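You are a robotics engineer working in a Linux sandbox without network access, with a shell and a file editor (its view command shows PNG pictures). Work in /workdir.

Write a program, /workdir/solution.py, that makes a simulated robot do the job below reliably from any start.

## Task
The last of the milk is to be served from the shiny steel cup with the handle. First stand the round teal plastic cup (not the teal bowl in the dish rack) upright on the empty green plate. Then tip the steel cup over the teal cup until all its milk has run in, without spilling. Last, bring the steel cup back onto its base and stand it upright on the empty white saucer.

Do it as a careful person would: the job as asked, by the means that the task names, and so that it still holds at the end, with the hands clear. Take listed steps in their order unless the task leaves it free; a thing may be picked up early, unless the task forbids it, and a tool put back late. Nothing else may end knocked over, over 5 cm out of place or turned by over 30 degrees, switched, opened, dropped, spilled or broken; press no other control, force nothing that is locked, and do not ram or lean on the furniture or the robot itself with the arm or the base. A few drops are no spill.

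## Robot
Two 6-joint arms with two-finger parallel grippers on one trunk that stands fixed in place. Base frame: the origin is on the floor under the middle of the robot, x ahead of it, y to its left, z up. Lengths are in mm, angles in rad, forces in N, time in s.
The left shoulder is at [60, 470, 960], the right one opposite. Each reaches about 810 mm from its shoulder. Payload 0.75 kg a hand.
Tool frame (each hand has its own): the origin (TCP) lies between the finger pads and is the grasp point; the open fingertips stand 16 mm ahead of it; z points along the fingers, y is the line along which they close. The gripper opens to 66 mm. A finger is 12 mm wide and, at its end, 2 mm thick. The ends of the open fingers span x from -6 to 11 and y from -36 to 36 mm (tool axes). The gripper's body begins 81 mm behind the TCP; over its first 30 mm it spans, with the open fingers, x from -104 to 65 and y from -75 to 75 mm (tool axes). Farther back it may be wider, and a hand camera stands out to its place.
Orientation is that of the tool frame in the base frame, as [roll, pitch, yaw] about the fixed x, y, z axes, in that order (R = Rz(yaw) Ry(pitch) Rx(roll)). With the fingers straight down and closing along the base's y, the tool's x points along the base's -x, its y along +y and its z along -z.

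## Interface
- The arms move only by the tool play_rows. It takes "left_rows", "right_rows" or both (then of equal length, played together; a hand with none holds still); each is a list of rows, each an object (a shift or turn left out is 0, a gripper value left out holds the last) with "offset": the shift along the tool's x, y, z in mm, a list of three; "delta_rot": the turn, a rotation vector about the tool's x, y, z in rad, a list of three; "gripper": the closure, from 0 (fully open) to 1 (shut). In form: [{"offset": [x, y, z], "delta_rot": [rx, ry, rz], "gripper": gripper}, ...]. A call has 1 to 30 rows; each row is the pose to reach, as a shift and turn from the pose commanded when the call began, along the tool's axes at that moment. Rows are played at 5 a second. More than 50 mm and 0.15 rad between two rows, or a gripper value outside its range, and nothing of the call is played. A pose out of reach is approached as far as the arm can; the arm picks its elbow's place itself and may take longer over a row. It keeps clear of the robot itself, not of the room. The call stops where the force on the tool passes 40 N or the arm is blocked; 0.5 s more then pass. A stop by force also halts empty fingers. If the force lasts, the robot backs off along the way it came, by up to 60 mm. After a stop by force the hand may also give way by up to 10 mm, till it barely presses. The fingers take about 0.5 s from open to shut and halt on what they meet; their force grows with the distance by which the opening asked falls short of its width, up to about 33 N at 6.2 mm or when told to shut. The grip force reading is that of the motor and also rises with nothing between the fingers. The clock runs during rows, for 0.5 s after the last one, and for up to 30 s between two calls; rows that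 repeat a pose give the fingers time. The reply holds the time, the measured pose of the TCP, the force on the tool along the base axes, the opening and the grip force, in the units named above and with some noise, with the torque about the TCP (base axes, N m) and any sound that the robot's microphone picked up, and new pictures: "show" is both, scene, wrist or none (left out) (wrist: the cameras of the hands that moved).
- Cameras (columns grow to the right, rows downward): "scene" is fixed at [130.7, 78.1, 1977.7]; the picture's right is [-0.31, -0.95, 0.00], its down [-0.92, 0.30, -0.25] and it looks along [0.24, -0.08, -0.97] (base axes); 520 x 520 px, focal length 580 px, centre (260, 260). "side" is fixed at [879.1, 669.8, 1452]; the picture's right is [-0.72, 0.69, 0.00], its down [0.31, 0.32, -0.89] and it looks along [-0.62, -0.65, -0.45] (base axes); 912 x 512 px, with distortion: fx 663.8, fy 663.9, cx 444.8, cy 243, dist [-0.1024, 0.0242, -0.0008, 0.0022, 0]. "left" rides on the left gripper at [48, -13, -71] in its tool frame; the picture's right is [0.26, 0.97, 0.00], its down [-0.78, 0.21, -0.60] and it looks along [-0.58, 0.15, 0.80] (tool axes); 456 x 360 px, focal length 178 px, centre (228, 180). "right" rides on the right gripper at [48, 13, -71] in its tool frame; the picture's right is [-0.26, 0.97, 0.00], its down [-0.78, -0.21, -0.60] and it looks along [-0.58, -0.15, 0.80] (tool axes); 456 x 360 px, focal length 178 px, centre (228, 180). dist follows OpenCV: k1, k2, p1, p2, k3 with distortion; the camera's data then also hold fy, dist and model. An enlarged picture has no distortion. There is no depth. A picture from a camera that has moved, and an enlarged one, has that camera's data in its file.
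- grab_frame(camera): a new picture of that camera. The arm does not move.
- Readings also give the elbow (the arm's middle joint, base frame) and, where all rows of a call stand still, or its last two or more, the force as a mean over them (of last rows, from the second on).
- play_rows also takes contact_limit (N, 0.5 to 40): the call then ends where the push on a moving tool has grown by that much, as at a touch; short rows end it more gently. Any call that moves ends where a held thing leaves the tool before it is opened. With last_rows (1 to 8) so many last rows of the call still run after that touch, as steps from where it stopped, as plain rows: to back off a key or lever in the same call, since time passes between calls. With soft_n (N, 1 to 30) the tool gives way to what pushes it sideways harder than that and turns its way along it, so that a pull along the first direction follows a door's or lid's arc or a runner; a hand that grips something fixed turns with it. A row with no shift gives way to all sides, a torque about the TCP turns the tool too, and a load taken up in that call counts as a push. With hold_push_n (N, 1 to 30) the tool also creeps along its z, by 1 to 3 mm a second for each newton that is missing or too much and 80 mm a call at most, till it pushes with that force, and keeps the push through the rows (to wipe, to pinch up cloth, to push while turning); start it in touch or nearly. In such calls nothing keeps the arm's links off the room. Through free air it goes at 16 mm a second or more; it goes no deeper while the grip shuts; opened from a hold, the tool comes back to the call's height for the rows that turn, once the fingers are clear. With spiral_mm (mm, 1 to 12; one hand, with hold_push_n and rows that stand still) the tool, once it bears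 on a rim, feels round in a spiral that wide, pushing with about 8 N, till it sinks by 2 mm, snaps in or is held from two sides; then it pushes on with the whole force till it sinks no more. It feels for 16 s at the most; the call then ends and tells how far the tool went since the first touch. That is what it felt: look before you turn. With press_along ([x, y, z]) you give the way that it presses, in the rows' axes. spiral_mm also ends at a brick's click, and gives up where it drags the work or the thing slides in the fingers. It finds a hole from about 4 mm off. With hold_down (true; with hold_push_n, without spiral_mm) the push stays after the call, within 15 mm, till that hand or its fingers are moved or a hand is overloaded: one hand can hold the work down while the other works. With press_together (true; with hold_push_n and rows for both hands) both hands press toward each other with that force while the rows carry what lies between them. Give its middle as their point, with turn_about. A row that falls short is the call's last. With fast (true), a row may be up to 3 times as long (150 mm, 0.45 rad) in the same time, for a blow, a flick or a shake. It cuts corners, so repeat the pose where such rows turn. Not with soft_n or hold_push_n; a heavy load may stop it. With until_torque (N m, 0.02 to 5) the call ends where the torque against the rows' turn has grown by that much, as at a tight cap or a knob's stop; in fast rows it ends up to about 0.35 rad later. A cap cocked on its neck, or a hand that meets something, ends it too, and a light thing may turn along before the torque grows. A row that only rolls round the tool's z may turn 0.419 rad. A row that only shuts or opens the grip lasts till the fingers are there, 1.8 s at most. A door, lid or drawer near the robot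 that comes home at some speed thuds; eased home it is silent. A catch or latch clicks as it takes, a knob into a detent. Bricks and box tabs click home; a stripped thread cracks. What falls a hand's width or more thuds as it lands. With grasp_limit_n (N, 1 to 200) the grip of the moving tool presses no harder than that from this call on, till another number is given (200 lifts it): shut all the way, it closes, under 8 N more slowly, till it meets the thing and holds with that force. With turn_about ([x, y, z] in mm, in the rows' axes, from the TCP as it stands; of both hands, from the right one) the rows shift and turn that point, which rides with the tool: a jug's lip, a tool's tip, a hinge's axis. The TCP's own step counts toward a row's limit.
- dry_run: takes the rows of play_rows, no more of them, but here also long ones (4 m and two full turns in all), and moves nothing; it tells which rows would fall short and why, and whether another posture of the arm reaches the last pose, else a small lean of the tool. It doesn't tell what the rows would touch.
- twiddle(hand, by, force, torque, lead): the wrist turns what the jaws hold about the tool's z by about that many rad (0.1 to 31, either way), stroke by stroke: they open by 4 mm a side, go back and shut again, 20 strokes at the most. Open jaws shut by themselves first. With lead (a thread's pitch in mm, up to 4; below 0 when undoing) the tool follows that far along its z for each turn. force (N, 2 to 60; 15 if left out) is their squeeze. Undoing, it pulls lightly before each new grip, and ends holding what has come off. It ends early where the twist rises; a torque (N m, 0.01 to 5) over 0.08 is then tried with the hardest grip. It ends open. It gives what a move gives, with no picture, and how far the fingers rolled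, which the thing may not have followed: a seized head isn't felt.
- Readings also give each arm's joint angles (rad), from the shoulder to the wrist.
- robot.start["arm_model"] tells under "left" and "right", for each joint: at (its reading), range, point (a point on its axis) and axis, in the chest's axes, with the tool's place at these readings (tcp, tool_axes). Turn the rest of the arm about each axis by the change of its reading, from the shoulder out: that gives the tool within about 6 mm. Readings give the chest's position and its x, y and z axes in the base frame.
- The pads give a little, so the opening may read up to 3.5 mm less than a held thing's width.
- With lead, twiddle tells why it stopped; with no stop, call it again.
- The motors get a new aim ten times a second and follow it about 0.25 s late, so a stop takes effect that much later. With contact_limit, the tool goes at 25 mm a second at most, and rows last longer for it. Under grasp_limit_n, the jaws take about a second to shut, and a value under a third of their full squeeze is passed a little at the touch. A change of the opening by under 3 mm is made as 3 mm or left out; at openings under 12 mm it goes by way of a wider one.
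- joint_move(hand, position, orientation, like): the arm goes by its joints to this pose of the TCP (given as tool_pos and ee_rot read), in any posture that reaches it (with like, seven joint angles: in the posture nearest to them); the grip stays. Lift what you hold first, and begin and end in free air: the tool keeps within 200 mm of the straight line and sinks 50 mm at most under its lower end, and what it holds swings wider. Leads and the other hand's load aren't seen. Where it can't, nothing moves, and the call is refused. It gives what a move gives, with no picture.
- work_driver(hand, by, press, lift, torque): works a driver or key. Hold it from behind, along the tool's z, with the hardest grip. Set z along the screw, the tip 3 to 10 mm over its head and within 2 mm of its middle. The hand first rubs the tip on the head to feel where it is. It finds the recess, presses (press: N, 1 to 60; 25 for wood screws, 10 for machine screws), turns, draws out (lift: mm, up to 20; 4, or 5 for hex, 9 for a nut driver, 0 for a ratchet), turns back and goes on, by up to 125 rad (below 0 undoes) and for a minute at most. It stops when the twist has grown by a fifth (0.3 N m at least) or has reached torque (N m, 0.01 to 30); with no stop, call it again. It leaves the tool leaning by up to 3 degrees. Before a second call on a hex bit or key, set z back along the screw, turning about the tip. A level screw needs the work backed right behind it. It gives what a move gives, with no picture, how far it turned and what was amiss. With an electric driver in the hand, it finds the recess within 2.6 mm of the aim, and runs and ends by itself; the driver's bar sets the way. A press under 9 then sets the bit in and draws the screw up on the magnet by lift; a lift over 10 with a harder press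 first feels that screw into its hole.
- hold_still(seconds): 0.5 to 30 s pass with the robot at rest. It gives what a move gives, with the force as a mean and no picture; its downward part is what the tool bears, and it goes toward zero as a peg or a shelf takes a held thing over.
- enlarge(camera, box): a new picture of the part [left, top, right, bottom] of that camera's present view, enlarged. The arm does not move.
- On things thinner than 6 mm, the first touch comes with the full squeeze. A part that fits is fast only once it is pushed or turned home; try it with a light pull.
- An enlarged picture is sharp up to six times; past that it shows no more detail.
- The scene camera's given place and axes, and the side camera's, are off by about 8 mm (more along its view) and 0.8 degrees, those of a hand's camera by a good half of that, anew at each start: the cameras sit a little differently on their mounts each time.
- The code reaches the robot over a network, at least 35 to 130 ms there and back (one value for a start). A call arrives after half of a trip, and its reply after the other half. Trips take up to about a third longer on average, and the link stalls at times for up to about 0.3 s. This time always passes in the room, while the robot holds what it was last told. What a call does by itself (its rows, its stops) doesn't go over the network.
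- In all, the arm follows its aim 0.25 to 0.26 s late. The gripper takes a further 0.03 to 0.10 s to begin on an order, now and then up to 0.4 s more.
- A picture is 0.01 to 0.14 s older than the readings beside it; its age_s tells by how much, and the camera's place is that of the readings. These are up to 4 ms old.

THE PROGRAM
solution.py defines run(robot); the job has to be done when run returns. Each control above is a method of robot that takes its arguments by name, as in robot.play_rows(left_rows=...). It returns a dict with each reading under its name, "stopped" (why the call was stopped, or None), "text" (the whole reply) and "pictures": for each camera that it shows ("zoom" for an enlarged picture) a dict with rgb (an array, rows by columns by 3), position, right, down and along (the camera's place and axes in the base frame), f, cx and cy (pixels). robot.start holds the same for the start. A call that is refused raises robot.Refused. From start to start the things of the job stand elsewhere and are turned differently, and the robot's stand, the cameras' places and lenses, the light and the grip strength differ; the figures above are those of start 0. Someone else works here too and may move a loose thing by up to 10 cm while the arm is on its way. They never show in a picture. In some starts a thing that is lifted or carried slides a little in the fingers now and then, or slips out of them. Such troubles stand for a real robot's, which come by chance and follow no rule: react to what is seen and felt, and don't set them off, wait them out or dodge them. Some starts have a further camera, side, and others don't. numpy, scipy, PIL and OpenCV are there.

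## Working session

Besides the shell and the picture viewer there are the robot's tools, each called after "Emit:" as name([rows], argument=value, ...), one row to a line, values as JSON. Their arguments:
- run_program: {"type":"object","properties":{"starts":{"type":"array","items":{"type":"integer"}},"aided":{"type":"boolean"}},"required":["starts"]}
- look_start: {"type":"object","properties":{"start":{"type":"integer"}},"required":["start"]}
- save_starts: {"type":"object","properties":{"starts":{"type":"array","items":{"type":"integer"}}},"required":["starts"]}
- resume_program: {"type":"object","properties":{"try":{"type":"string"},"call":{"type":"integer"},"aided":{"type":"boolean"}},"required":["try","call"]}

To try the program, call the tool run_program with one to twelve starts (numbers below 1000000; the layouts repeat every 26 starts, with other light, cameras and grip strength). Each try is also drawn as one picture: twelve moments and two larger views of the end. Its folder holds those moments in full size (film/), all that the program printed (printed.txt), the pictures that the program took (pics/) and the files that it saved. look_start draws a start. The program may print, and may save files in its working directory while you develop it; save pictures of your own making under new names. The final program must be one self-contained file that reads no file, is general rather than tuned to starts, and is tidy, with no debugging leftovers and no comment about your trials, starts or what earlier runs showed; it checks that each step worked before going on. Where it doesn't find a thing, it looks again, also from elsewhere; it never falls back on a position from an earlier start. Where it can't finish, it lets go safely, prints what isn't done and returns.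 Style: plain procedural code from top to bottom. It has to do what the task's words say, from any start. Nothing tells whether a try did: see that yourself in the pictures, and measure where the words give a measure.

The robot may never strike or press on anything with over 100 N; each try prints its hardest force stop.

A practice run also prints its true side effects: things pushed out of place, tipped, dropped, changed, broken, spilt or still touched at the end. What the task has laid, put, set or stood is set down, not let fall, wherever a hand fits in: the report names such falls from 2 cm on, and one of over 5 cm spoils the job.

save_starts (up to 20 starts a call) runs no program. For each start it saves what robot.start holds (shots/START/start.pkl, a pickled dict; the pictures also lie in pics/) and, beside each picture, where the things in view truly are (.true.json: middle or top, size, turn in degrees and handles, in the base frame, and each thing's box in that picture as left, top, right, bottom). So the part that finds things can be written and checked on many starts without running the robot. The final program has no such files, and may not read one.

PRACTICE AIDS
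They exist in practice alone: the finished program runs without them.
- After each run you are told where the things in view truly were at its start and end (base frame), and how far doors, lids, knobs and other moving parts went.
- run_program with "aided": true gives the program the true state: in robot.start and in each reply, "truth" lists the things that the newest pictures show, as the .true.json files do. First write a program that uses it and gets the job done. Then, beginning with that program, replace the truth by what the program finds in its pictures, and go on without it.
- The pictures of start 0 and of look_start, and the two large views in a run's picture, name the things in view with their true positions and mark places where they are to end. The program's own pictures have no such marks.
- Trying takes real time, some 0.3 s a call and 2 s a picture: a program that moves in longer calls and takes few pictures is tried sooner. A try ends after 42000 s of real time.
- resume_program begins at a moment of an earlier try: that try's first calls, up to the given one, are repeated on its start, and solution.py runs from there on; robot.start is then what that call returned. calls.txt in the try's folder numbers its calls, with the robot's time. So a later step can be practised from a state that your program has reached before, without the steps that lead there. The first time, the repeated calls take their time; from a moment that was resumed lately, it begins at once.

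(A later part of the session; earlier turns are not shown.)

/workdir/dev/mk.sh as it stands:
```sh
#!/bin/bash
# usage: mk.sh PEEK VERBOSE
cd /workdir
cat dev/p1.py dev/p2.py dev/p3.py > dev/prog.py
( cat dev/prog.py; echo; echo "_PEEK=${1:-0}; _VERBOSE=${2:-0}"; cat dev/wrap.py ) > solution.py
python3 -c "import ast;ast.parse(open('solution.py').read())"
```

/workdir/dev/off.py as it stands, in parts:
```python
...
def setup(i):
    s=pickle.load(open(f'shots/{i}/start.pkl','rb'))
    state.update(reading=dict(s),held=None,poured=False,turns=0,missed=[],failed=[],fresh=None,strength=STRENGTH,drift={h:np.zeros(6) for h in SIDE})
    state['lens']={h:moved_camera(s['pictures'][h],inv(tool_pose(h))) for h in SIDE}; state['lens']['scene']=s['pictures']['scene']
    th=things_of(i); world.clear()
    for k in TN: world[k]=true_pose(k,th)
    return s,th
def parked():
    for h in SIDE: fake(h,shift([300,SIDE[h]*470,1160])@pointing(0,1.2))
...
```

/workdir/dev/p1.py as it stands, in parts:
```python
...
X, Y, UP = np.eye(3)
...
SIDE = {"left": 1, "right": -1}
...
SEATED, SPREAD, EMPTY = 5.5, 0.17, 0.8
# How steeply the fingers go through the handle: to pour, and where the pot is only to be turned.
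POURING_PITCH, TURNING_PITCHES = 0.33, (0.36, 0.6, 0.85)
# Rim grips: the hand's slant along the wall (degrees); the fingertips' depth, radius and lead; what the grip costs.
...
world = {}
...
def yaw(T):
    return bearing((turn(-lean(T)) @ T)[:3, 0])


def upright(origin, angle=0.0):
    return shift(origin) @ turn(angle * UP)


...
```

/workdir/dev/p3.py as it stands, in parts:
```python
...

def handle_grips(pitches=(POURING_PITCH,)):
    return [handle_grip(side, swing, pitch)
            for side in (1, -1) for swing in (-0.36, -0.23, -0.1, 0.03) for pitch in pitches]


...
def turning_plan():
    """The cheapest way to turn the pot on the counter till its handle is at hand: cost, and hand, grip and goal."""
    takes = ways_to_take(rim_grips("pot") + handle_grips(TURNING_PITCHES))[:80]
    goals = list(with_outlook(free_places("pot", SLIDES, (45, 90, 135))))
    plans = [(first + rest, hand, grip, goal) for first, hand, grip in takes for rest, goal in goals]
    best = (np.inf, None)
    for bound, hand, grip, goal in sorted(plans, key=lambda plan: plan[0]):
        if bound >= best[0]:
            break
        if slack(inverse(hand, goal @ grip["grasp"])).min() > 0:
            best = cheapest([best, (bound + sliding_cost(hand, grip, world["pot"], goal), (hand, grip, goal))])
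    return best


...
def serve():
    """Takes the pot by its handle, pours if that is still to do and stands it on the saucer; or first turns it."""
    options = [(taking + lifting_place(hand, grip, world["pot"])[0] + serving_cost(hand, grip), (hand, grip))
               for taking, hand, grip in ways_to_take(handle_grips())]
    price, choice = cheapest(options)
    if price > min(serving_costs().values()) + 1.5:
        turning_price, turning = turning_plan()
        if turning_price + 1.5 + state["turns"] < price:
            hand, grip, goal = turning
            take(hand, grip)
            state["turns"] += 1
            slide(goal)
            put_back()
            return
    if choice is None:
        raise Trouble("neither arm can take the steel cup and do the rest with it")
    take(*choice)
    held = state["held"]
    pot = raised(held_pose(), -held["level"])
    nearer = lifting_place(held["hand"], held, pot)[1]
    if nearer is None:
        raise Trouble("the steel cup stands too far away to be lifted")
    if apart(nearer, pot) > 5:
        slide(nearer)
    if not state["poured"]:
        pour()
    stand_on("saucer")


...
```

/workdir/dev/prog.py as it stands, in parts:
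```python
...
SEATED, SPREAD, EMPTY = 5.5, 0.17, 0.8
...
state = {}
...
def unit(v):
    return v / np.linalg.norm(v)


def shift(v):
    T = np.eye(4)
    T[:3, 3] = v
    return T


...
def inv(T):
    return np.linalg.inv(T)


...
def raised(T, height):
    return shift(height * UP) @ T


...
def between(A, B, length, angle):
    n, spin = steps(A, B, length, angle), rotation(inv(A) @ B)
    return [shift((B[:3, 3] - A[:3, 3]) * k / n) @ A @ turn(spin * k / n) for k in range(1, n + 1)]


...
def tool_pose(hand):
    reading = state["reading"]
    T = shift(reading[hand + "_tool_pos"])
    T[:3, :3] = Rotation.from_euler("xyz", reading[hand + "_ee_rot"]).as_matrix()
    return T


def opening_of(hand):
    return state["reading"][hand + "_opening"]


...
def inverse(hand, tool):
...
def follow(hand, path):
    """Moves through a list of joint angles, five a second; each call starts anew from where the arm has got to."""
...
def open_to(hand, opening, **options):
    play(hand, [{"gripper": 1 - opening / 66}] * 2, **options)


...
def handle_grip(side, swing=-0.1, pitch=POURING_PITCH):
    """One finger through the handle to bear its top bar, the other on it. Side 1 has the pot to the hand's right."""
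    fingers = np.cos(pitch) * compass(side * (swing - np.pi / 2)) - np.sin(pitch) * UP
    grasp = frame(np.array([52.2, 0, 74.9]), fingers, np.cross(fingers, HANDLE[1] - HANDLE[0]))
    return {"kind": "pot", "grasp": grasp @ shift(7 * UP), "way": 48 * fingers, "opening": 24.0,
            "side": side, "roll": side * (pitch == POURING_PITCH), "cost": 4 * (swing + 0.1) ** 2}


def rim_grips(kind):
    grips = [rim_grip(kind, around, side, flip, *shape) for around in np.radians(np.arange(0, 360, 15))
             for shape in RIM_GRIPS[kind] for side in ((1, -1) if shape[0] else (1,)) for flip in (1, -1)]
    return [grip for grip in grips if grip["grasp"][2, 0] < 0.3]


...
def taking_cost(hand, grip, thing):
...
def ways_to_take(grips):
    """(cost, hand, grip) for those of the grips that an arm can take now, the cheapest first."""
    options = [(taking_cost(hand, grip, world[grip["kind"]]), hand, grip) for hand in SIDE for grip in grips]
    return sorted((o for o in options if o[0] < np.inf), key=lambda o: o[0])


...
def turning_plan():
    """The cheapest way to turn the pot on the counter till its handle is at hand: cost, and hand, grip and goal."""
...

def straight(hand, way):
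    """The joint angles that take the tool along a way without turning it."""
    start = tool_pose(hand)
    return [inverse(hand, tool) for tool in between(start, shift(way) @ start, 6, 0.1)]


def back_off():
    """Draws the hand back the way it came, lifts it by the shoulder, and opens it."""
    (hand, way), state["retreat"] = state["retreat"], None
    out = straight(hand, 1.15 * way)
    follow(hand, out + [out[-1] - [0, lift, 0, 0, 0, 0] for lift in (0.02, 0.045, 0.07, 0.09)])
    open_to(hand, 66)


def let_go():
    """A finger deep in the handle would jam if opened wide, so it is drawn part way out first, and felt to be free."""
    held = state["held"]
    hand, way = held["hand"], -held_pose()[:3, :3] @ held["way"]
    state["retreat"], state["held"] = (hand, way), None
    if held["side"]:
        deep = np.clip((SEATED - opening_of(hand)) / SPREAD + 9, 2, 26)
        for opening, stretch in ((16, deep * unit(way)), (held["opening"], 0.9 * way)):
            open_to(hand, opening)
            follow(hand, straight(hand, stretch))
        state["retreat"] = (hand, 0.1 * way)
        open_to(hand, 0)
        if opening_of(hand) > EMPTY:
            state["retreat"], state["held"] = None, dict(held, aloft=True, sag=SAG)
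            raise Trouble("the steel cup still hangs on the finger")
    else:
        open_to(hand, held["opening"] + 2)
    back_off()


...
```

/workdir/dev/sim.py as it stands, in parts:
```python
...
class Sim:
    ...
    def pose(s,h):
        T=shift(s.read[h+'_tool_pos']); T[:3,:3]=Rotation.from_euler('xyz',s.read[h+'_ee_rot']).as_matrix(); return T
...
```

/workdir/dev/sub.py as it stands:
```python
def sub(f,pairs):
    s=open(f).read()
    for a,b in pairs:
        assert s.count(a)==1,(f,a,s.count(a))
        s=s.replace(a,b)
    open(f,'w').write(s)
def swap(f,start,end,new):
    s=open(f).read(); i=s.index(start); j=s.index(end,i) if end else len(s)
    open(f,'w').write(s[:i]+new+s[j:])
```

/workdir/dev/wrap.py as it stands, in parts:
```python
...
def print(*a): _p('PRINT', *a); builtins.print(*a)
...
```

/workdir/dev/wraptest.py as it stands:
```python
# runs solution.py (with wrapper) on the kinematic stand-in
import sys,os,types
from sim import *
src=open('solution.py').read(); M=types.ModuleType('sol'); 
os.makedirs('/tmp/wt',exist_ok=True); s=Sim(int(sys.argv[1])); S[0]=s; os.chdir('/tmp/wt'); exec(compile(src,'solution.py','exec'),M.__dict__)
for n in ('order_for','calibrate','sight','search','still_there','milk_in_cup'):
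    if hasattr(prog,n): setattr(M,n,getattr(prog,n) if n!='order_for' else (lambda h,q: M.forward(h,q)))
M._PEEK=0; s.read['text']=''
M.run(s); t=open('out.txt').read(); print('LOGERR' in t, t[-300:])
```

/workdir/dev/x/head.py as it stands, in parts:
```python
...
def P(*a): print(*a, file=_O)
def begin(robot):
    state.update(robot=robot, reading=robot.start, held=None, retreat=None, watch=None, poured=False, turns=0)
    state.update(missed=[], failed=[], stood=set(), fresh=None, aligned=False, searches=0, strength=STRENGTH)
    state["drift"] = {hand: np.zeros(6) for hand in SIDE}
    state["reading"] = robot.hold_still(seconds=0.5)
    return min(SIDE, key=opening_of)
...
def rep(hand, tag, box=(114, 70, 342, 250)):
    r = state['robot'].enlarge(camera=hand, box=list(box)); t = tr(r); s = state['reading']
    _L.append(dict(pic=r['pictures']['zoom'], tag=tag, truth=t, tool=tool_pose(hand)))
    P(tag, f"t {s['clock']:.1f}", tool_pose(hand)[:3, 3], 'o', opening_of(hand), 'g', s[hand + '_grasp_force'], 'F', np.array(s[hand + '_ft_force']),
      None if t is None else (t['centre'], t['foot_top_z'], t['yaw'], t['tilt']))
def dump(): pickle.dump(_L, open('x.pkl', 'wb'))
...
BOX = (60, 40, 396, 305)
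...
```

```bash
cd /workdir && export OMP_NUM_THREADS=1 PYTHONPATH=$PYTHONPATH:dev && sed -i "s/^M._PEEK=0;/_t=M.take\ndef _tt(h,g): s.armed=1; _t(h,g)\nM.take=_tt\nM._PEEK=0;/" dev/wraptest.py && python3 dev/wraptest.py 5 | tail -3; cat > dev/t5.py <<'E'
from off import *
np.set_printoptions(precision=2,suppress=True,linewidth=200)
for L in (5,16,20):
    setup(L); parked(); world['cup']=upright(world['plate'][:3,3]+10*UP); print(L,world['pot'][:3,3],np.degrees(yaw(world['pot'])))
    for h in SIDE:
      for side in (1,-1):
        for p in (0.25,0.36,0.48,0.6,0.85):
            r=[]
            for sw in (-0.5,-0.36,-0.23,-0.1,0.03,0.16):
                g=handle_grip(side,sw,p); r.append(taking_cost(h,g,world['pot']))
            if min(r)<99: print('  ',h,side,p,np.array(r))
    print('  rim',[(round(c,2),h,round(np.degrees(np.arcsin(-g['grasp'][2,2])))) for c,h,g in ways_to_take(rim_grips('pot'))[:5]])
    c,(h,g,goal)=turning_plan(); print('  plan',c)
E
python3 dev/t5.py
```

```text
[   0.0 c9] end; pictures 0

5 [650.69 115.   900.  ] -89.00000000000003
   left -1 0.36 [  inf   inf   inf 16.38   inf   inf]
   left -1 0.48 [ inf  inf  inf  inf 3.29 1.1 ]
   left -1 0.6 [ inf  inf  inf  inf  inf 3.07]
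  rim [(np.float64(5.1), 'left', 38), (np.float64(5.11), 'left', 38), (np.float64(5.54), 'left', 44), (np.float64(5.91), 'left', 38), (np.float64(6.08), 'left', 38)]
  plan 6.1024854937747195
16 [ 606.46 -135.95  900.  ] -13.00000000000002
   right -1 0.36 [  inf   inf   inf 14.79   inf   inf]
   right -1 0.48 [  inf   inf   inf   inf 10.27   inf]
   right -1 0.6 [ inf  inf  inf  inf 3.78 1.07]
  rim [(np.float64(0.91), 'right', 52), (np.float64(1.0), 'right', 52), (np.float64(1.22), 'right', 52), (np.float64(2.04), 'right', 52), (np.float64(2.43), 'right', 52)]
  plan 1.7430379251575494
20 [546.39  44.69 900.  ] 65.0
   left 1 0.25 [0.65 0.32  inf 0.51 0.18 0.5 ]
   left 1 0.36 [ inf 0.86  inf 0.88 0.29 0.27]
   left 1 0.48 [ 1.12 10.01   inf   inf  0.5   0.27]
   left 1 0.6 [0.65 0.67 0.91 0.62 0.2  0.27]
   left 1 0.85 [0.64 0.27 0.07 0.   0.07 0.27]
  rim [(np.float64(1.16), 'left', 52), (np.float64(1.41), 'left', 52), (np.float64(1.52), 'left', 52), (np.float64(1.55), 'left', 52), (np.float64(1.56), 'left', 52)]
  plan 4.709269553549976
```

```bash
cd /workdir && export OMP_NUM_THREADS=1 PYTHONPATH=$PYTHONPATH:dev && cat > /tmp/e2.py <<'E'
from sub import sub
sub('dev/p3.py',[
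('''def handle_grips(pitches=(POURING_PITCH,)):
    return [handle_grip(side, swing, pitch)
            for side in (1, -1) for swing in (-0.36, -0.23, -0.1, 0.03) for pitch in pitches]''',
'''def pouring_grips():
    return [handle_grip(side, swing) for side in (1, -1) for swing in SWINGS[:-1]]


def turning_grips():
    steep = [handle_grip(side, swing, pitch) for side in (1, -1) for swing in SWINGS for pitch in TURNING_PITCHES]
    return rim_grips("pot") + steep'''),
('''ways_to_take(rim_grips("pot") + handle_grips(TURNING_PITCHES))''','''ways_to_take(turning_grips())'''),
('''ways_to_take(handle_grips())''','''ways_to_take(pouring_grips())'''),
])
sub('dev/p1.py',[('''# How steeply the fingers go through the handle: to pour, and where the pot is only to be turned.
POURING_PITCH, TURNING_PITCHES = 0.33, (0.33, 0.6, 0.85)'''.replace('(0.33,','(0.36,'),
'''# How the fingers go through the handle: their swing off square, and their pitch, to pour and only to turn the pot.
SWINGS = (-0.36, -0.23, -0.1, 0.03, 0.16)
POURING_PITCH, TURNING_PITCHES = 0.33, (0.36, 0.48, 0.62, 0.85)''')])
E
python3 /tmp/e2.py; sed -i 's/handle_grips()/pouring_grips()/' dev/x/head.py; dev/mk.sh 1 0; python3 dev/wraptest.py 5 | tail -3;  tail -20 /tmp/wt/out.txt | cut -c1-200; python3 dev/sim.py "[0,3,5,11,16,19,20,22,24,25]" | sed 's/cpu.*slack//'
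```

```text
[   0.0 c9] end; pictures 0

                             ~~^^^^^
  File "solution.py", line 1497, in _g
    r = f(*a, **k)
  File "solution.py", line 1060, in take
    open_to(hand, 0, grasp_limit_n=14 if kind == "cup" else 200)
    ~~~~~~~^^^^^^^^^^^^^^^^^^^^^^^^^^^^^^^^^^^^^^^^^^^^^^^^^^^^^
  File "solution.py", line 385, in open_to
    play(hand, [{"gripper": 1 - opening / 66}] * 2, **options)
    ~~~~^^^^^^^^^^^^^^^^^^^^^^^^^^^^^^^^^^^^^^^^^^^^^^^^^^^^^^
  File "solution.py", line 308, in play
    reply = state["reading"] = state["robot"].play_rows(**{hand + "_rows": rows}, **options)
                               ~~~~~~~~~~~~~~~~~~~~~~~~^^^^^^^^^^^^^^^^^^^^^^^^^^^^^^^^^^^^^
  File "solution.py", line 1466, in call
    r = getattr(s.r, name)(**k)
  File "/workdir/dev/sim.py", line 51, in play_rows
    op=5.5 if prog.state['retreat'] and kind=='pot' and g[0,3]>45 and abs(g[2,2])<0.8 else 3.5; s.ev.append(f"{h[0]}:{kind}{'H' if op>5 else ''}")
              ~~~~~~~~~~^^^^^^^^^^^
KeyError: 'retreat'

[   0.0 c9] end; pictures 0
 0 194s  0.16@4 <p71 e84 w63> r:cup <p49 e54 w63 rel56 d595> l:potH pull2(2,72) <p19 e104 w39 rel128 d593> l:potH DONE
 3 189s  0.03@4 <p71 e56 w74> r:cup <p49 e70 w38 rel91 d628> r:potH pull2(2,24) <p19 e99 w24 rel115 d626> r:potH DONE
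 5 188s  -0.02@4 <p71 e73 w60> r:cup <p28 e46 w38 rel-58 d688> l:potH pull2(2,-84) <p19 e75 w45 rel-142 d687> l:potH DONE
11 190s  -0.06@4 <p71 e64 w72> r:cup <p36 e45 w32 rel-86 d715> l:potH pull47(47,-36) <p19 e82 w26 rel-119 d679> l:potH DONE
16 191s  0.05@4 <p71 e61 w69> r:cup <p52 e56 w51 rel-45 d638> r:pot(48,-72) <p19 e107 w28 rel-117 d591> r:potH DONE
19 266s  -0.05@4 <p71 e61 w65> r:cup <p28 e43 w27 rel-72 d722> r:potH pull47(47,-48) <p19 e78 w30 rel-123 d689> r:potH [the right arm does not reach the white saucer](141,-60) <p49 e62 w83 rel-174 d591> r:potH pull46(46,-36) <p19 e79 w24 rel-118 d690> l:potH DONE
20 195s  -0.03@4 <p71 e60 w82> r:cup <p44 e49 w53 rel106 d645> l:pot(47,96) <p19 e76 w23 rel111 d694> r:potH DONE
22 180s  0.06@4 <p49 e59 w49> r:cup <p49 e64 w41 rel88 d638> l:potH pull2(2,36) <p19 e97 w25 rel124 d637> l:potH DONE
24 191s  0.00@4 <p49 e50 w47> r:cup <p49 e51 w68 rel49 d582> l:potH pull3(3,60) <p19 e110 w22 rel109 d581> l:potH DONE
25 266s  -0.03@4 <p58 e58 w59> r:cup <p36 e49 w34 rel-78 d698> r:potH pull2(2,-48) <p19 e78 w25 rel-126 d697> r:potH [the right arm does not reach the white saucer](139,-60) <p36 e57 w89 rel-177 d600> r:potH pull48(48,-36) <p19 e79 w29 rel-122 d686> l:potH DONE
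```

```bash
cd /workdir && export OMP_NUM_THREADS=1 PYTHONPATH=$PYTHONPATH:dev && sed -i "s/op=5.5 if prog.state\['retreat'\] and kind/op=5.5 if kind/" dev/sim.py && python3 dev/wraptest.py 5 | tail -3; cat > dev/x/x15.py <<'E'
def run(robot):
    h = begin(robot)
    global play
    _pl = play
    def play(hand, rows, **k):
        _pl(hand, rows, **k); rep(h, f'{len(rows)} {rows[0].get("gripper")}', BOX)
    try:
        rep(h, 'start', BOX)
        state['held'] = dict(handle_grip(1, 0.03), hand=h, level=0, width=5, aloft=True, sag=0)
        let_go()
    except Trouble as e:
        P(e)
    dump()
E
cat dev/prog.py dev/x/head.py dev/x/x15.py > solution.py
```

```text
[   0.0 c85] PRINT Done: the milk is in the teal cup on the green plate, and the steel cup stands on the saucer.
[   0.0 c85] end; pictures 0
```

Emit:
resume_program(try="047_start66", call=143, aided=true)

```text
start 66: the program ran to its end; ended at 206 s after 12 calls; force stops 0; side effects: milk pot is still touched; picture: runs/049_start66/film.png
truly, at the start (base frame, mm): plastic cup middle [536.0, -124.0, 925.0], turned 157.0 degrees; bread plate middle [351.0, -10.0, 911.0], turned -84.0 degrees; milk pot middle [546.0, 83.0, 942.0], turned -113.0 degrees; saucer middle [341.0, 324.0, 911.0], turned 177.0 degrees; wiping cloth middle [564.0, 450.0, 901.0], its own corners [[516.0, 551.0, 901.0], [514.0, 353.0, 901.0], [519.0, 350.0, 903.0], [517.0, 549.0, 904.0]], 53% lying open; milk jug middle [657.0, 440.0, 960.0], turned 0.0 degrees; strawberry middle [625.0, 614.0, 917.0], turned -91.0 degrees; fruit dish middle [640.0, 610.0, 921.0], turned -90.0 degrees
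truly, at the end (base frame, mm): plastic cup middle [350.0, -10.0, 934.0], turned -172.0 degrees; bread plate middle [351.0, -10.0, 911.0], turned -84.0 degrees; milk pot middle [496.0, 111.0, 943.0], turned -67.0 degrees; saucer middle [341.0, 324.0, 911.0], turned 177.0 degrees; wiping cloth middle [564.0, 450.0, 901.0], its own corners [[516.0, 551.0, 901.0], [514.0, 353.0, 901.0], [519.0, 350.0, 903.0], [517.0, 549.0, 904.0]], 53% lying open; milk jug middle [657.0, 440.0, 960.0], turned 0.0 degrees
```

```bash
cd /workdir && cat runs/049_start66/out.txt | cut -c1-200
```

```text
start t 197.2 [550.  125.3 974.8] o 2.9 g 33.1 F [-0.1  0.7  6.8] ([524.0, 94.0, 943.0], [898.0, 988.0], -94.0, 2)
2 0.7575757575757576 t 199.3 [550.1 125.2 975. ] o 15.8 g 0.1 F [0.2 0.5 0.3] ([526.0, 93.0, 942.0], [900.0, 985.0], -95.0, 0)
5 None t 201.0 [529.  134.1 971.5] o 16.9 g 2.6 F [ 13.4 -10.7  -3.1] ([519.0, 102.0, 943.0], [899.0, 988.0], -79.0, 2)
2 0.6363636363636364 t 202.1 [526.6 133.2 970.8] o 23.8 g 0.2 F [ 8.8 -5.4 -2.7] ([520.0, 101.0, 942.0], [900.0, 985.0], -79.0, 0)
8 None t 204.4 [485.6 142.6 975.2] o 23.8 g 0.0 F [ 12.4 -10.   -5.4] ([503.0, 113.0, 942.0], [900.0, 985.0], -58.0, 0)
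2 1.0 t 205.7 [485.4 143.  982.8] o 9.7 g 32.9 F [  8.5 -10.3   0.2] ([496.0, 111.0, 943.0], [900.0, 987.0], -67.0, 1)
the steel cup still hangs on the finger
```

```bash
cd /workdir && export OMP_NUM_THREADS=1 PYTHONPATH=$PYTHONPATH:dev && cat > /tmp/e3.py <<'E'
from sub import sub
sub('dev/p3.py',[
('''def straight(hand, way):
    """The joint angles that take the tool along a way without turning it."""
    start = tool_pose(hand)
    return [inverse(hand, tool) for tool in between(start, shift(way) @ start, 6, 0.1)]
''','''def straight(hand, goal):
    """The joint angles that take the tool straight to a pose."""
    return [inverse(hand, tool) for tool in between(tool_pose(hand), goal, 6, 0.1)]
'''),
('''    out = straight(hand, 1.15 * way)''','''    out = straight(hand, shift(1.15 * way) @ tool_pose(hand))'''),
('''        deep = np.clip((SEATED - opening_of(hand)) / SPREAD + 9, 2, 26)
        for opening, stretch in ((16, deep * unit(way)), (held["opening"], 0.9 * way)):
            open_to(hand, opening)
            follow(hand, straight(hand, stretch))
''','''        start, deep = tool_pose(hand), np.clip((SEATED - opening_of(hand)) / SPREAD + 9, 6, 26)
        for opening, distances in ((17, (4, deep)), (26, (deep + 12, deep + 42))):
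            open_to(hand, opening)
            for distance in distances:
                follow(hand, straight(hand, raised(start @ shift(-distance * UP), 2)))
'''),
])
sub('dev/x/x15.py',[("        let_go()","""        t0 = tool_pose(h); state['drift'][h] = np.sign(inverse(h, raised(t0, -3)) - inverse(h, t0)); P(t0[:3, 2], state['drift'][h])
        let_go()"""),("""rep(h, f'{len(rows)} {rows[0].get("gripper")}', BOX)""","""rep(h, f'{len(rows)} {(inv(t0) @ tool_pose(h))[:3, 3]}', BOX)""")])
E
python3 /tmp/e3.py; dev/mk.sh 1 0; cat dev/prog.py dev/x/head.py dev/x/x15.py > solution.py
```

```text
(no output)
```

Emit:
resume_program(try="047_start66", call=143, aided=true)

```text
start 66: the program ran to its end; ended at 211 s after 20 calls; force stops 0; side effects: none; picture: runs/050_start66/film.png
truly, at the start (base frame, mm): plastic cup middle [536.0, -124.0, 925.0], turned 157.0 degrees; bread plate middle [351.0, -10.0, 911.0], turned -84.0 degrees; milk pot middle [546.0, 83.0, 942.0], turned -113.0 degrees; saucer middle [341.0, 324.0, 911.0], turned 177.0 degrees; wiping cloth middle [564.0, 450.0, 901.0], its own corners [[516.0, 551.0, 901.0], [514.0, 353.0, 901.0], [519.0, 350.0, 903.0], [517.0, 549.0, 904.0]], 53% lying open; milk jug middle [657.0, 440.0, 960.0], turned 0.0 degrees; strawberry middle [625.0, 614.0, 917.0], turned -91.0 degrees; fruit dish middle [640.0, 610.0, 921.0], turned -90.0 degrees
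truly, at the end (base frame, mm): plastic cup middle [350.0, -10.0, 934.0], turned -172.0 degrees; bread plate middle [351.0, -10.0, 911.0], turned -84.0 degrees; milk pot middle [526.0, 93.0, 942.0], turned -95.0 degrees; saucer middle [341.0, 324.0, 911.0], turned 177.0 degrees; wiping cloth middle [564.0, 450.0, 901.0], its own corners [[516.0, 551.0, 901.0], [514.0, 353.0, 901.0], [519.0, 350.0, 903.0], [517.0, 549.0, 904.0]], 53% lying open; milk jug middle [657.0, 440.0, 960.0], turned 0.0 degrees
```

```bash
cd /workdir && cat runs/050_start66/out.txt | cut -c1-200
```

```text
start t 197.2 [550.  125.3 974.8] o 2.9 g 33.1 F [-0.1  0.7  6.8] ([524.0, 94.0, 943.0], [898.0, 988.0], -94.0, 2)
[ 0.9 -0.2 -0.2] [ 0.  1.  1.  1.  1. -1.]
2 [0.  0.2 0.1] t 199.3 [550.2 125.3 975. ] o 16.9 g 0.1 F [0.1 0.5 0.3] ([526.0, 93.0, 942.0], [900.0, 985.0], -95.0, 0)
1 [ 0.5 -4.8 -2.5] t 200.2 [546.4 125.7 970.7] o 16.9 g 0.0 F [ 13.1 -12.1  -7.2] ([526.0, 93.0, 942.0], [900.0, 985.0], -95.0, 0)
4 [ -0.8   1.8 -25.4] t 201.7 [526.4 131.1 982.5] o 16.9 g 0.1 F [ 13.  -11.8  -6.1] ([526.0, 93.0, 942.0], [900.0, 985.0], -95.0, 0)
2 [ -1.7   2.2 -26.7] t 203.0 [525.1 130.6 983.4] o 25.9 g 0.0 F [ 11.1 -11.1  -6.9] ([526.0, 93.0, 942.0], [900.0, 985.0], -95.0, 0)
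2 [  0.7   2.5 -35.2] t 204.2 [517.7 135.  985.2] o 25.9 g 0.2 F [ 11.4 -11.   -6.7] ([526.0, 93.0, 942.0], [900.0, 985.0], -95.0, 0)
6 [ -1.7   1.4 -66.6] t 206.1 [487.4 140.4 991.8] o 25.9 g 0.0 F [ 12.2 -11.9  -6.4] ([526.0, 93.0, 942.0], [900.0, 985.0], -95.0, 0)
2 [ -1.2   2.7 -67.8] t 207.4 [486.7 141.3 993.2] o 0.0 g 25.5 F [ 10.3 -10.2  -4.6] ([526.0, 93.0, 942.0], [900.0, 985.0], -95.0, 0)
5 [ -7.   45.  -89.4] t 209.1 [ 476.6  147.  1039.7] o 0.0 g 25.0 F [  9.7 -10.5  -4.3] ([526.0, 93.0, 942.0], [900.0, 985.0], -95.0, 0)
2 [ -7.1  45.9 -90.1] t 210.6 [ 476.1  147.2 1040.7] o 65.9 g 0.0 F [  9.5 -10.8  -5.9] ([526.0, 93.0, 942.0], [900.0, 985.0], -95.0, 0)
```

```bash
cd /workdir && export OMP_NUM_THREADS=1 PYTHONPATH=$PYTHONPATH:dev && dev/mk.sh 1 0 && python3 dev/wraptest.py 19 | tail -3; awk 'length>120' dev/prog.py; cat > dev/brief.sh <<'E'
#!/bin/bash
# brief.sh RUNPREFIX : one block per start with takes, troubles and the end
cd /workdir
for d in runs/$1*; do
  echo "== $(basename $d): $(tail -1 $d/out.txt | cut -c1-30)"
  grep "take \|PRINT\|!!\|~~\|Traceback" $d/out.txt | sed 's/; the commanded.*//; s/  */ /g; s/PRINT Trying again, because/>>/; s/PRINT Done.*/DONE/; s/ q=\[.*//; s/^\[ *\([0-9]*\)\.[0-9] c\([0-9]*\)\]/c\2/; s/(the readings.*//; s/take //; s/ side=/ /' | cut -c1-110 | tr '\n' '|' | cut -c1-${2:-900}; echo
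done
E
chmod +x dev/brief.sh
```

```text
[   0.0 c143] PRINT Done: the milk is in the teal cup on the green plate, and the steel cup stands on the saucer.
[   0.0 c143] end; pictures 0
```

Emit:
run_program(starts=[109,115,123,129,104,107,126,128,114,125,124,112], aided=true)

```text
start 109: the program ran to its end; ended at 256 s after 183 calls; force stops 0; side effects: none; picture: runs/051_start109/film.png
truly, at the start (base frame, mm): plastic cup middle [596.0, -250.0, 925.0], turned 109.0 degrees; bread plate middle [400.0, 17.0, 911.0], turned -22.0 degrees; milk pot middle [651.0, 97.0, 942.0], turned 91.0 degrees; saucer middle [449.0, 277.0, 911.0], turned 23.0 degrees; wiping cloth middle [614.0, 400.0, 901.0], its own corners [[566.0, 501.0, 901.0], [564.0, 302.0, 901.0], [569.0, 300.0, 903.0], [567.0, 499.0, 904.0]], 53% lying open
truly, at the end (base frame, mm): plastic cup middle [405.0, 20.0, 934.0], turned 145.0 degrees; bread plate middle [400.0, 17.0, 911.0], turned -22.0 degrees; milk pot middle [433.0, 277.0, 951.0], turned -6.0 degrees; saucer middle [449.0, 277.0, 911.0], turned 23.0 degrees; wiping cloth middle [614.0, 400.0, 901.0], its own corners [[566.0, 501.0, 901.0], [564.0, 302.0, 901.0], [569.0, 300.0, 903.0], [567.0, 499.0, 904.0]], 53% lying open
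truly, parts that move: cutlery unit top drawer slides from 0 (shut) to 576 (open) mm: 0 at the start, 0 to 0 on the way, 0 at the end
Done: the milk is in the teal cup on the green plate, and the steel cup stands on the saucer.

start 115: the program ran to its end; ended at 267 s after 187 calls; force stops 0; side effects: none; picture: runs/051_start115/film.png
truly, at the start (base frame, mm): plastic cup middle [568.0, -280.0, 925.0], turned 28.0 degrees; bread plate middle [347.0, -73.0, 911.0], turned 88.0 degrees; milk pot middle [615.0, 14.0, 942.0], turned 56.0 degrees; saucer middle [349.0, 195.0, 911.0], turned -6.0 degrees; wiping cloth middle [564.0, 350.0, 901.0], its own corners [[516.0, 451.0, 901.0], [514.0, 253.0, 901.0], [519.0, 250.0, 903.0], [517.0, 449.0, 904.0]], 53% lying open; strawberry middle [625.0, 514.0, 917.0], turned -91.0 degrees; fruit dish middle [640.0, 510.0, 921.0], turned -90.0 degrees; pestle middle [620.0, 680.0, 970.0], turned -90.0 degrees
truly, at the end (base frame, mm): plastic cup middle [349.0, -77.0, 934.0], turned 62.0 degrees; bread plate middle [347.0, -73.0, 911.0], turned 88.0 degrees; milk pot middle [333.0, 193.0, 951.0], turned -13.0 degrees; saucer middle [349.0, 195.0, 911.0], turned -6.0 degrees; wiping cloth middle [564.0, 350.0, 901.0], its own corners [[516.0, 451.0, 901.0], [514.0, 253.0, 901.0], [519.0, 250.0, 903.0], [517.0, 449.0, 904.0]], 53% lying open; strawberry middle [625.0, 514.0, 917.0], turned -91.0 degrees; fruit dish middle [640.0, 510.0, 921.0], turned -90.0 degrees; pestle middle [620.0, 680.0, 970.0], turned -90.0 degrees; strawberry middle [657.0, 510.0, 920.0], turned -90.0 degrees; milk jug middle [657.0, 340.0, 960.0], turned 0.0 degrees
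Done: the milk is in the teal cup on the green plate, and the steel cup stands on the saucer.

start 123: the program ran to its end; ended at 380 s after 278 calls; force stops 0; side effects: none; picture: runs/051_start123/film.png
truly, at the start (base frame, mm): plastic cup middle [634.0, -245.0, 925.0], turned -63.0 degrees; bread plate middle [347.0, -233.0, 911.0], turned 104.0 degrees; milk pot middle [586.0, 36.0, 942.0], turned 153.0 degrees; saucer middle [382.0, 184.0, 911.0], turned -163.0 degrees; pestle middle [620.0, 580.0, 970.0], turned -90.0 degrees; strawberry middle [625.0, 414.0, 917.0], turned -91.0 degrees; balm tin middle [445.0, -84.0, 1589.0], turned -90.0 degrees; fruit dish middle [640.0, 410.0, 921.0], turned -90.0 degrees
truly, at the end (base frame, mm): plastic cup middle [354.0, -234.0, 934.0], turned -45.0 degrees; bread plate middle [347.0, -233.0, 911.0], turned 104.0 degrees; milk pot middle [365.0, 179.0, 951.0], turned 3.0 degrees; saucer middle [382.0, 184.0, 911.0], turned -163.0 degrees; pestle middle [620.0, 580.0, 970.0], turned -90.0 degrees; strawberry middle [625.0, 414.0, 917.0], turned -91.0 degrees; fruit dish middle [640.0, 410.0, 921.0], turned -90.0 degrees; wiping cloth middle [564.0, 250.0, 901.0], its own corners [[516.0, 351.0, 901.0], [514.0, 153.0, 901.0], [519.0, 150.0, 903.0], [517.0, 349.0, 904.0]], 53% lying open; strawberry middle [657.0, 410.0, 920.0], turned -90.0 degrees
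truly, parts that move: cutlery unit top drawer slides from 0 (shut) to 576 (open) mm: 0 at the start, 0 to 0 on the way, 0 at the end; blender dial turns from 0 (shut) to 120 (open) degrees: 0 at the start, 0 to 0 on the way, 0 at the end
Trying again, because the right arm does not reach the white saucer
Done: the milk is in the teal cup on the green plate, and the steel cup stands on the saucer.

start 129: the program ran to its end; ended at 796 s after 658 calls; force stops 0; side effects: bread plate was pushed out of place; picture: runs/051_start129/film.png
truly, at the start (base frame, mm): plastic cup middle [651.0, -190.0, 925.0], turned 169.0 degrees; bread plate middle [371.0, -252.0, 911.0], turned -7.0 degrees; milk pot middle [547.0, 36.0, 942.0], turned 150.0 degrees; saucer middle [366.0, 210.0, 911.0], turned 103.0 degrees; pestle middle [620.0, 580.0, 970.0], turned -90.0 degrees; strawberry middle [625.0, 413.0, 917.0], turned -91.0 degrees; fruit dish middle [640.0, 410.0, 921.0], turned -90.0 degrees
truly, at the end (base frame, mm): plastic cup middle [322.0, -277.0, 934.0], turned -165.0 degrees; bread plate middle [318.0, -278.0, 911.0], turned 1.0 degrees; milk pot middle [409.0, -216.0, 942.0], turned -15.0 degrees; saucer middle [366.0, 210.0, 911.0], turned 103.0 degrees; pestle middle [620.0, 580.0, 970.0], turned -90.0 degrees; strawberry middle [625.0, 413.0, 917.0], turned -91.0 degrees; fruit dish middle [640.0, 410.0, 921.0], turned -90.0 degrees; wiping cloth middle [564.0, 250.0, 901.0], its own corners [[516.0, 351.0, 901.0], [514.0, 152.0, 901.0], [519.0, 150.0, 903.0], [517.0, 349.0, 904.0]], 53% lying open; strawberry middle [657.0, 410.0, 920.0], turned -90.0 degrees
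truly, parts that move: blender dial turns from 0 (shut) to 120 (open) degrees: 0 at the start, 0 to 0 on the way, 0 at the end
Trying again, because the looks at the steel cup do not agree
Trying again, because the right arm does not reach the white saucer
Trying again, because the steel cup still hangs on the finger
Trying again, because the steel cup still hangs on the finger
Trying again, because the steel cup still hangs on the finger
Not done: the steel cup does not stand on the saucer

start 104: the program ran to its end; ended at 335 s after 256 calls; force stops 0; side effects: none; picture: runs/051_start104/film.png
truly, at the start (base frame, mm): plastic cup middle [509.0, -271.0, 925.0], turned 111.0 degrees; bread plate middle [345.0, -33.0, 911.0], turned 155.0 degrees; milk pot middle [567.0, 137.0, 942.0], turned -159.0 degrees; saucer middle [391.0, 285.0, 911.0], turned -105.0 degrees; wiping cloth middle [564.0, 350.0, 901.0], its own corners [[516.0, 451.0, 901.0], [514.0, 252.0, 901.0], [519.0, 250.0, 903.0], [517.0, 449.0, 904.0]], 53% lying open; strawberry middle [625.0, 513.0, 917.0], turned -91.0 degrees; fruit dish middle [640.0, 510.0, 921.0], turned -90.0 degrees
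truly, at the end (base frame, mm): plastic cup middle [343.0, -35.0, 934.0], turned 152.0 degrees; bread plate middle [345.0, -33.0, 911.0], turned 155.0 degrees; milk pot middle [377.0, 292.0, 951.0], turned -37.0 degrees; saucer middle [391.0, 285.0, 911.0], turned -105.0 degrees; wiping cloth middle [564.0, 350.0, 901.0], its own corners [[516.0, 451.0, 901.0], [514.0, 252.0, 901.0], [519.0, 250.0, 903.0], [517.0, 449.0, 904.0]], 53% lying open; milk jug middle [657.0, 340.0, 960.0], turned 0.0 degrees
truly, parts that move: blender dial turns from 0 (shut) to 120 (open) degrees: 0 at the start, 0 to 0 on the way, 0 at the end
Trying again, because the teal cup is not where it was
Done: the milk is in the teal cup on the green plate, and the steel cup stands on the saucer.

start 107: the program ran to its end; ended at 251 s after 183 calls; force stops 0; side effects: none; picture: runs/051_start107/film.png
truly, at the start (base frame, mm): plastic cup middle [664.0, -324.0, 925.0], turned -130.0 degrees; bread plate middle [353.0, -323.0, 911.0], turned 126.0 degrees; milk pot middle [606.0, -157.0, 942.0], turned -61.0 degrees; saucer middle [410.0, 61.0, 911.0], turned -174.0 degrees; pestle middle [620.0, 480.0, 970.0], turned -90.0 degrees; dried chilli middle [560.0, 630.0, 906.0], turned -90.0 degrees; dried chilli middle [595.0, 629.0, 904.0], turned -80.0 degrees; balm tin middle [445.0, -184.0, 1589.0], turned -90.0 degrees
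truly, at the end (base frame, mm): plastic cup middle [362.0, -328.0, 934.0], turned -120.0 degrees; bread plate middle [353.0, -323.0, 911.0], turned 126.0 degrees; milk pot middle [396.0, 63.0, 951.0], turned -3.0 degrees; saucer middle [410.0, 61.0, 911.0], turned -174.0 degrees; pestle middle [620.0, 480.0, 970.0], turned -90.0 degrees; dried chilli middle [560.0, 630.0, 906.0], turned -90.0 degrees; dried chilli middle [595.0, 629.0, 904.0], turned -80.0 degrees; strawberry middle [625.0, 313.0, 917.0], turned -91.0 degrees; fruit dish middle [640.0, 310.0, 921.0], turned -90.0 degrees
truly, parts that move: blender dial turns from 0 (shut) to 120 (open) degrees: 0 at the start, 0 to 0 on the way, 0 at the end
Done: the milk is in the teal cup on the green plate, and the steel cup stands on the saucer.

start 126: the program ran to its end; ended at 648 s after 473 calls; force stops 0; side effects: none; picture: runs/051_start126/film.png
truly, at the start (base frame, mm): plastic cup middle [642.0, -126.0, 925.0], turned -164.0 degrees; bread plate middle [440.0, -105.0, 911.0], turned 30.0 degrees; milk pot middle [597.0, 123.0, 942.0], turned -127.0 degrees; saucer middle [327.0, 133.0, 911.0], turned 171.0 degrees; wiping cloth middle [564.0, 350.0, 901.0], its own corners [[516.0, 451.0, 901.0], [514.0, 253.0, 901.0], [519.0, 250.0, 903.0], [517.0, 449.0, 904.0]], 53% lying open; strawberry middle [625.0, 514.0, 917.0], turned -91.0 degrees; fruit dish middle [640.0, 510.0, 921.0], turned -90.0 degrees; pestle middle [620.0, 680.0, 970.0], turned -90.0 degrees; strawberry middle [657.0, 510.0, 920.0], turned -90.0 degrees; milk jug middle [657.0, 340.0, 960.0], turned 0.0 degrees
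truly, at the end (base frame, mm): plastic cup middle [442.0, -117.0, 934.0], turned -141.0 degrees; bread plate middle [440.0, -105.0, 911.0], turned 30.0 degrees; milk pot middle [335.0, 120.0, 951.0], turned 112.0 degrees; saucer middle [327.0, 133.0, 911.0], turned 171.0 degrees; wiping cloth middle [564.0, 350.0, 901.0], its own corners [[516.0, 451.0, 901.0], [514.0, 253.0, 901.0], [519.0, 250.0, 903.0], [517.0, 449.0, 904.0]], 53% lying open; strawberry middle [625.0, 514.0, 917.0], turned -91.0 degrees; fruit dish middle [640.0, 510.0, 921.0], turned -90.0 degrees; pestle middle [620.0, 680.0, 970.0], turned -90.0 degrees; strawberry middle [657.0, 510.0, 920.0], turned -90.0 degrees; milk jug middle [657.0, 340.0, 960.0], turned 0.0 degrees
truly, parts that move: blender dial turns from 0 (shut) to 120 (open) degrees: 0 at the start, 0 to 0 on the way, 0 at the end; cutlery unit top drawer slides from 0 (shut) to 576 (open) mm: 0 at the start, 0 to 0 on the way, 0 at the end
Trying again, because the steel cup stands too far away to be lifted
Trying again, because the steel cup stands too far away to be lifted
Trying again, because the steel cup stands too far away to be lifted
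Trying again, because the steel cup stands too far away to be lifted
Trying again, because the steel cup is not seen in the hand
Done: the milk is in the teal cup on the green plate, and the steel cup stands on the saucer.

start 128: the program ran to its end; ended at 349 s after 261 calls; force stops 0; side effects: none; picture: runs/051_start128/film.png
truly, at the start (base frame, mm): plastic cup middle [597.0, -23.0, 925.0], turned 28.0 degrees; bread plate middle [386.0, -52.0, 911.0], turned -101.0 degrees; milk pot middle [585.0, 190.0, 942.0], turned -161.0 degrees; saucer middle [315.0, 226.0, 911.0], turned -23.0 degrees
truly, at the end (base frame, mm): plastic cup middle [388.0, -53.0, 934.0], turned 46.0 degrees; bread plate middle [386.0, -52.0, 911.0], turned -101.0 degrees; milk pot middle [306.0, 237.0, 951.0], turned -52.0 degrees; saucer middle [315.0, 226.0, 911.0], turned -23.0 degrees; wiping cloth middle [564.0, 400.0, 901.0], its own corners [[516.0, 501.0, 901.0], [514.0, 303.0, 901.0], [519.0, 300.0, 903.0], [517.0, 499.0, 904.0]], 53% lying open; strawberry middle [625.0, 564.0, 917.0], turned -91.0 degrees; fruit dish middle [640.0, 560.0, 921.0], turned -90.0 degrees; milk jug middle [657.0, 390.0, 960.0], turned 0.0 degrees; strawberry middle [657.0, 560.0, 920.0], turned -90.0 degrees
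truly, parts that move: blender dial turns from 0 (shut) to 120 (open) degrees: 0 at the start, 0 to 0 on the way, 0 at the end; cutlery unit top drawer slides from 0 (shut) to 576 (open) mm: 0 at the start, 0 to 0 on the way, 0 at the end
Trying again, because the right arm does not reach
Trying again, because the right arm does not reach
Trying again, because the teal cup is not in the fingers
Done: the milk is in the teal cup on the green plate, and the steel cup stands on the saucer.

start 114: the program ran to its end; ended at 374 s after 279 calls; force stops 0; side effects: none; picture: runs/051_start114/film.png
truly, at the start (base frame, mm): plastic cup middle [618.0, -243.0, 925.0], turned -159.0 degrees; bread plate middle [356.0, -194.0, 911.0], turned -153.0 degrees; milk pot middle [453.0, 32.0, 942.0], turned -30.0 degrees; saucer middle [320.0, 210.0, 911.0], turned 97.0 degrees; pestle middle [620.0, 580.0, 970.0], turned -90.0 degrees; strawberry middle [625.0, 413.0, 917.0], turned -91.0 degrees; balm tin middle [445.0, -84.0, 1589.0], turned -90.0 degrees; fruit dish middle [640.0, 410.0, 921.0], turned -90.0 degrees
truly, at the end (base frame, mm): plastic cup middle [358.0, -195.0, 934.0], turned -143.0 degrees; bread plate middle [356.0, -194.0, 911.0], turned -153.0 degrees; milk pot middle [306.0, 213.0, 951.0], turned -23.0 degrees; saucer middle [320.0, 210.0, 911.0], turned 97.0 degrees; pestle middle [620.0, 580.0, 970.0], turned -90.0 degrees; strawberry middle [625.0, 413.0, 917.0], turned -91.0 degrees; fruit dish middle [640.0, 410.0, 921.0], turned -90.0 degrees; wiping cloth middle [564.0, 250.0, 901.0], its own corners [[516.0, 351.0, 901.0], [514.0, 152.0, 901.0], [519.0, 150.0, 903.0], [517.0, 349.0, 904.0]], 53% lying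 open; strawberry middle [657.0, 410.0, 920.0], turned -90.0 degrees
Trying again, because the right arm does not reach the teal cup
Trying again, because the right arm does not reach the white saucer
Done: the milk is in the teal cup on the green plate, and the steel cup stands on the saucer.

start 125: the program ran to its end; ended at 332 s after 236 calls; force stops 2, the hardest at 40 N; side effects: none; picture: runs/051_start125/film.png
truly, at the start (base frame, mm): plastic cup middle [570.0, -224.0, 925.0], turned 50.0 degrees; bread plate middle [344.0, -278.0, 911.0], turned -51.0 degrees; milk pot middle [559.0, -52.0, 942.0], turned -143.0 degrees; saucer middle [327.0, 196.0, 911.0], turned -17.0 degrees; pestle middle [620.0, 580.0, 970.0], turned -90.0 degrees; strawberry middle [625.0, 414.0, 917.0], turned -91.0 degrees; fruit dish middle [640.0, 410.0, 921.0], turned -90.0 degrees
truly, at the end (base frame, mm): plastic cup middle [347.0, -280.0, 934.0], turned 67.0 degrees; bread plate middle [344.0, -278.0, 911.0], turned -51.0 degrees; milk pot middle [335.0, 182.0, 951.0], turned 112.0 degrees; saucer middle [327.0, 196.0, 911.0], turned -17.0 degrees; pestle middle [620.0, 580.0, 970.0], turned -90.0 degrees; strawberry middle [625.0, 414.0, 917.0], turned -91.0 degrees; fruit dish middle [640.0, 410.0, 921.0], turned -90.0 degrees; wiping cloth middle [564.0, 250.0, 901.0], its own corners [[516.0, 351.0, 901.0], [514.0, 153.0, 901.0], [519.0, 150.0, 903.0], [517.0, 349.0, 904.0]], 53% lying open; strawberry middle [657.0, 410.0, 920.0], turned -90.0 degrees
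Trying again, because the teal cup is not where it was
Trying again, because the right arm was stopped: stopped in row 3 (right hand): the force on the tool passed its limit at 40 N (the readings are from after the stop); the commanded pose is now the measured one
Done: the milk is in the teal cup on the green plate, and the steel cup stands on the saucer.

start 124: the program ran to its end; ended at 261 s after 182 calls; force stops 0; side effects: none; picture: runs/051_start124/film.png
truly, at the start (base frame, mm): plastic cup middle [567.0, -185.0, 925.0], turned -131.0 degrees; bread plate middle [345.0, -194.0, 911.0], turned -105.0 degrees; milk pot middle [554.0, 61.0, 942.0], turned -115.0 degrees; saucer middle [329.0, 118.0, 911.0], turned -151.0 degrees; pestle middle [620.0, 580.0, 970.0], turned -90.0 degrees; strawberry middle [625.0, 413.0, 917.0], turned -91.0 degrees; fruit dish middle [640.0, 410.0, 921.0], turned -90.0 degrees
truly, at the end (base frame, mm): plastic cup middle [346.0, -194.0, 934.0], turned -119.0 degrees; bread plate middle [345.0, -194.0, 911.0], turned -105.0 degrees; milk pot middle [314.0, 114.0, 951.0], turned 24.0 degrees; saucer middle [329.0, 118.0, 911.0], turned -151.0 degrees; pestle middle [620.0, 580.0, 970.0], turned -90.0 degrees; strawberry middle [625.0, 413.0, 917.0], turned -91.0 degrees; fruit dish middle [640.0, 410.0, 921.0], turned -90.0 degrees; wiping cloth middle [564.0, 250.0, 901.0], its own corners [[516.0, 351.0, 901.0], [514.0, 152.0, 901.0], [519.0, 150.0, 903.0], [517.0, 349.0, 904.0]], 53% lying open; strawberry middle [657.0, 410.0, 920.0], turned -90.0 degrees
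truly, parts that move: cutlery unit top drawer slides from 0 (shut) to 576 (open) mm: 0 at the start, 0 to 0 on the way, 0 at the end; blender dial turns from 0 (shut) to 120 (open) degrees: 0 at the start, 0 to 0 on the way, 0 at the end
Done: the milk is in the teal cup on the green plate, and the steel cup stands on the saucer.

start 112: the program ran to its end; ended at 306 s after 215 calls; force stops 0; side effects: none; picture: runs/051_start112/film.png
truly, at the start (base frame, mm): plastic cup middle [682.0, -318.0, 925.0], turned 34.0 degrees; bread plate middle [364.0, -290.0, 911.0], turned 15.0 degrees; milk pot middle [628.0, -121.0, 942.0], turned -144.0 degrees; saucer middle [406.0, 96.0, 911.0], turned -107.0 degrees; pestle middle [620.0, 480.0, 970.0], turned -90.0 degrees; dried chilli middle [560.0, 630.0, 906.0], turned -90.0 degrees; dried chilli middle [595.0, 629.0, 904.0], turned -80.0 degrees
truly, at the end (base frame, mm): plastic cup middle [370.0, -289.0, 934.0], turned 71.0 degrees; bread plate middle [364.0, -290.0, 911.0], turned 15.0 degrees; milk pot middle [391.0, 99.0, 951.0], turned 5.0 degrees; saucer middle [406.0, 96.0, 911.0], turned -107.0 degrees; pestle middle [620.0, 480.0, 970.0], turned -90.0 degrees; dried chilli middle [560.0, 630.0, 906.0], turned -90.0 degrees; dried chilli middle [595.0, 629.0, 904.0], turned -80.0 degrees; strawberry middle [625.0, 314.0, 917.0], turned -91.0 degrees
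truly, parts that move: blender dial turns from 0 (shut) to 120 (open) degrees: 0 at the start, 0 to 0 on the way, 0 at the end
Done: the milk is in the teal cup on the green plate, and the steel cup stands on the saucer.
```

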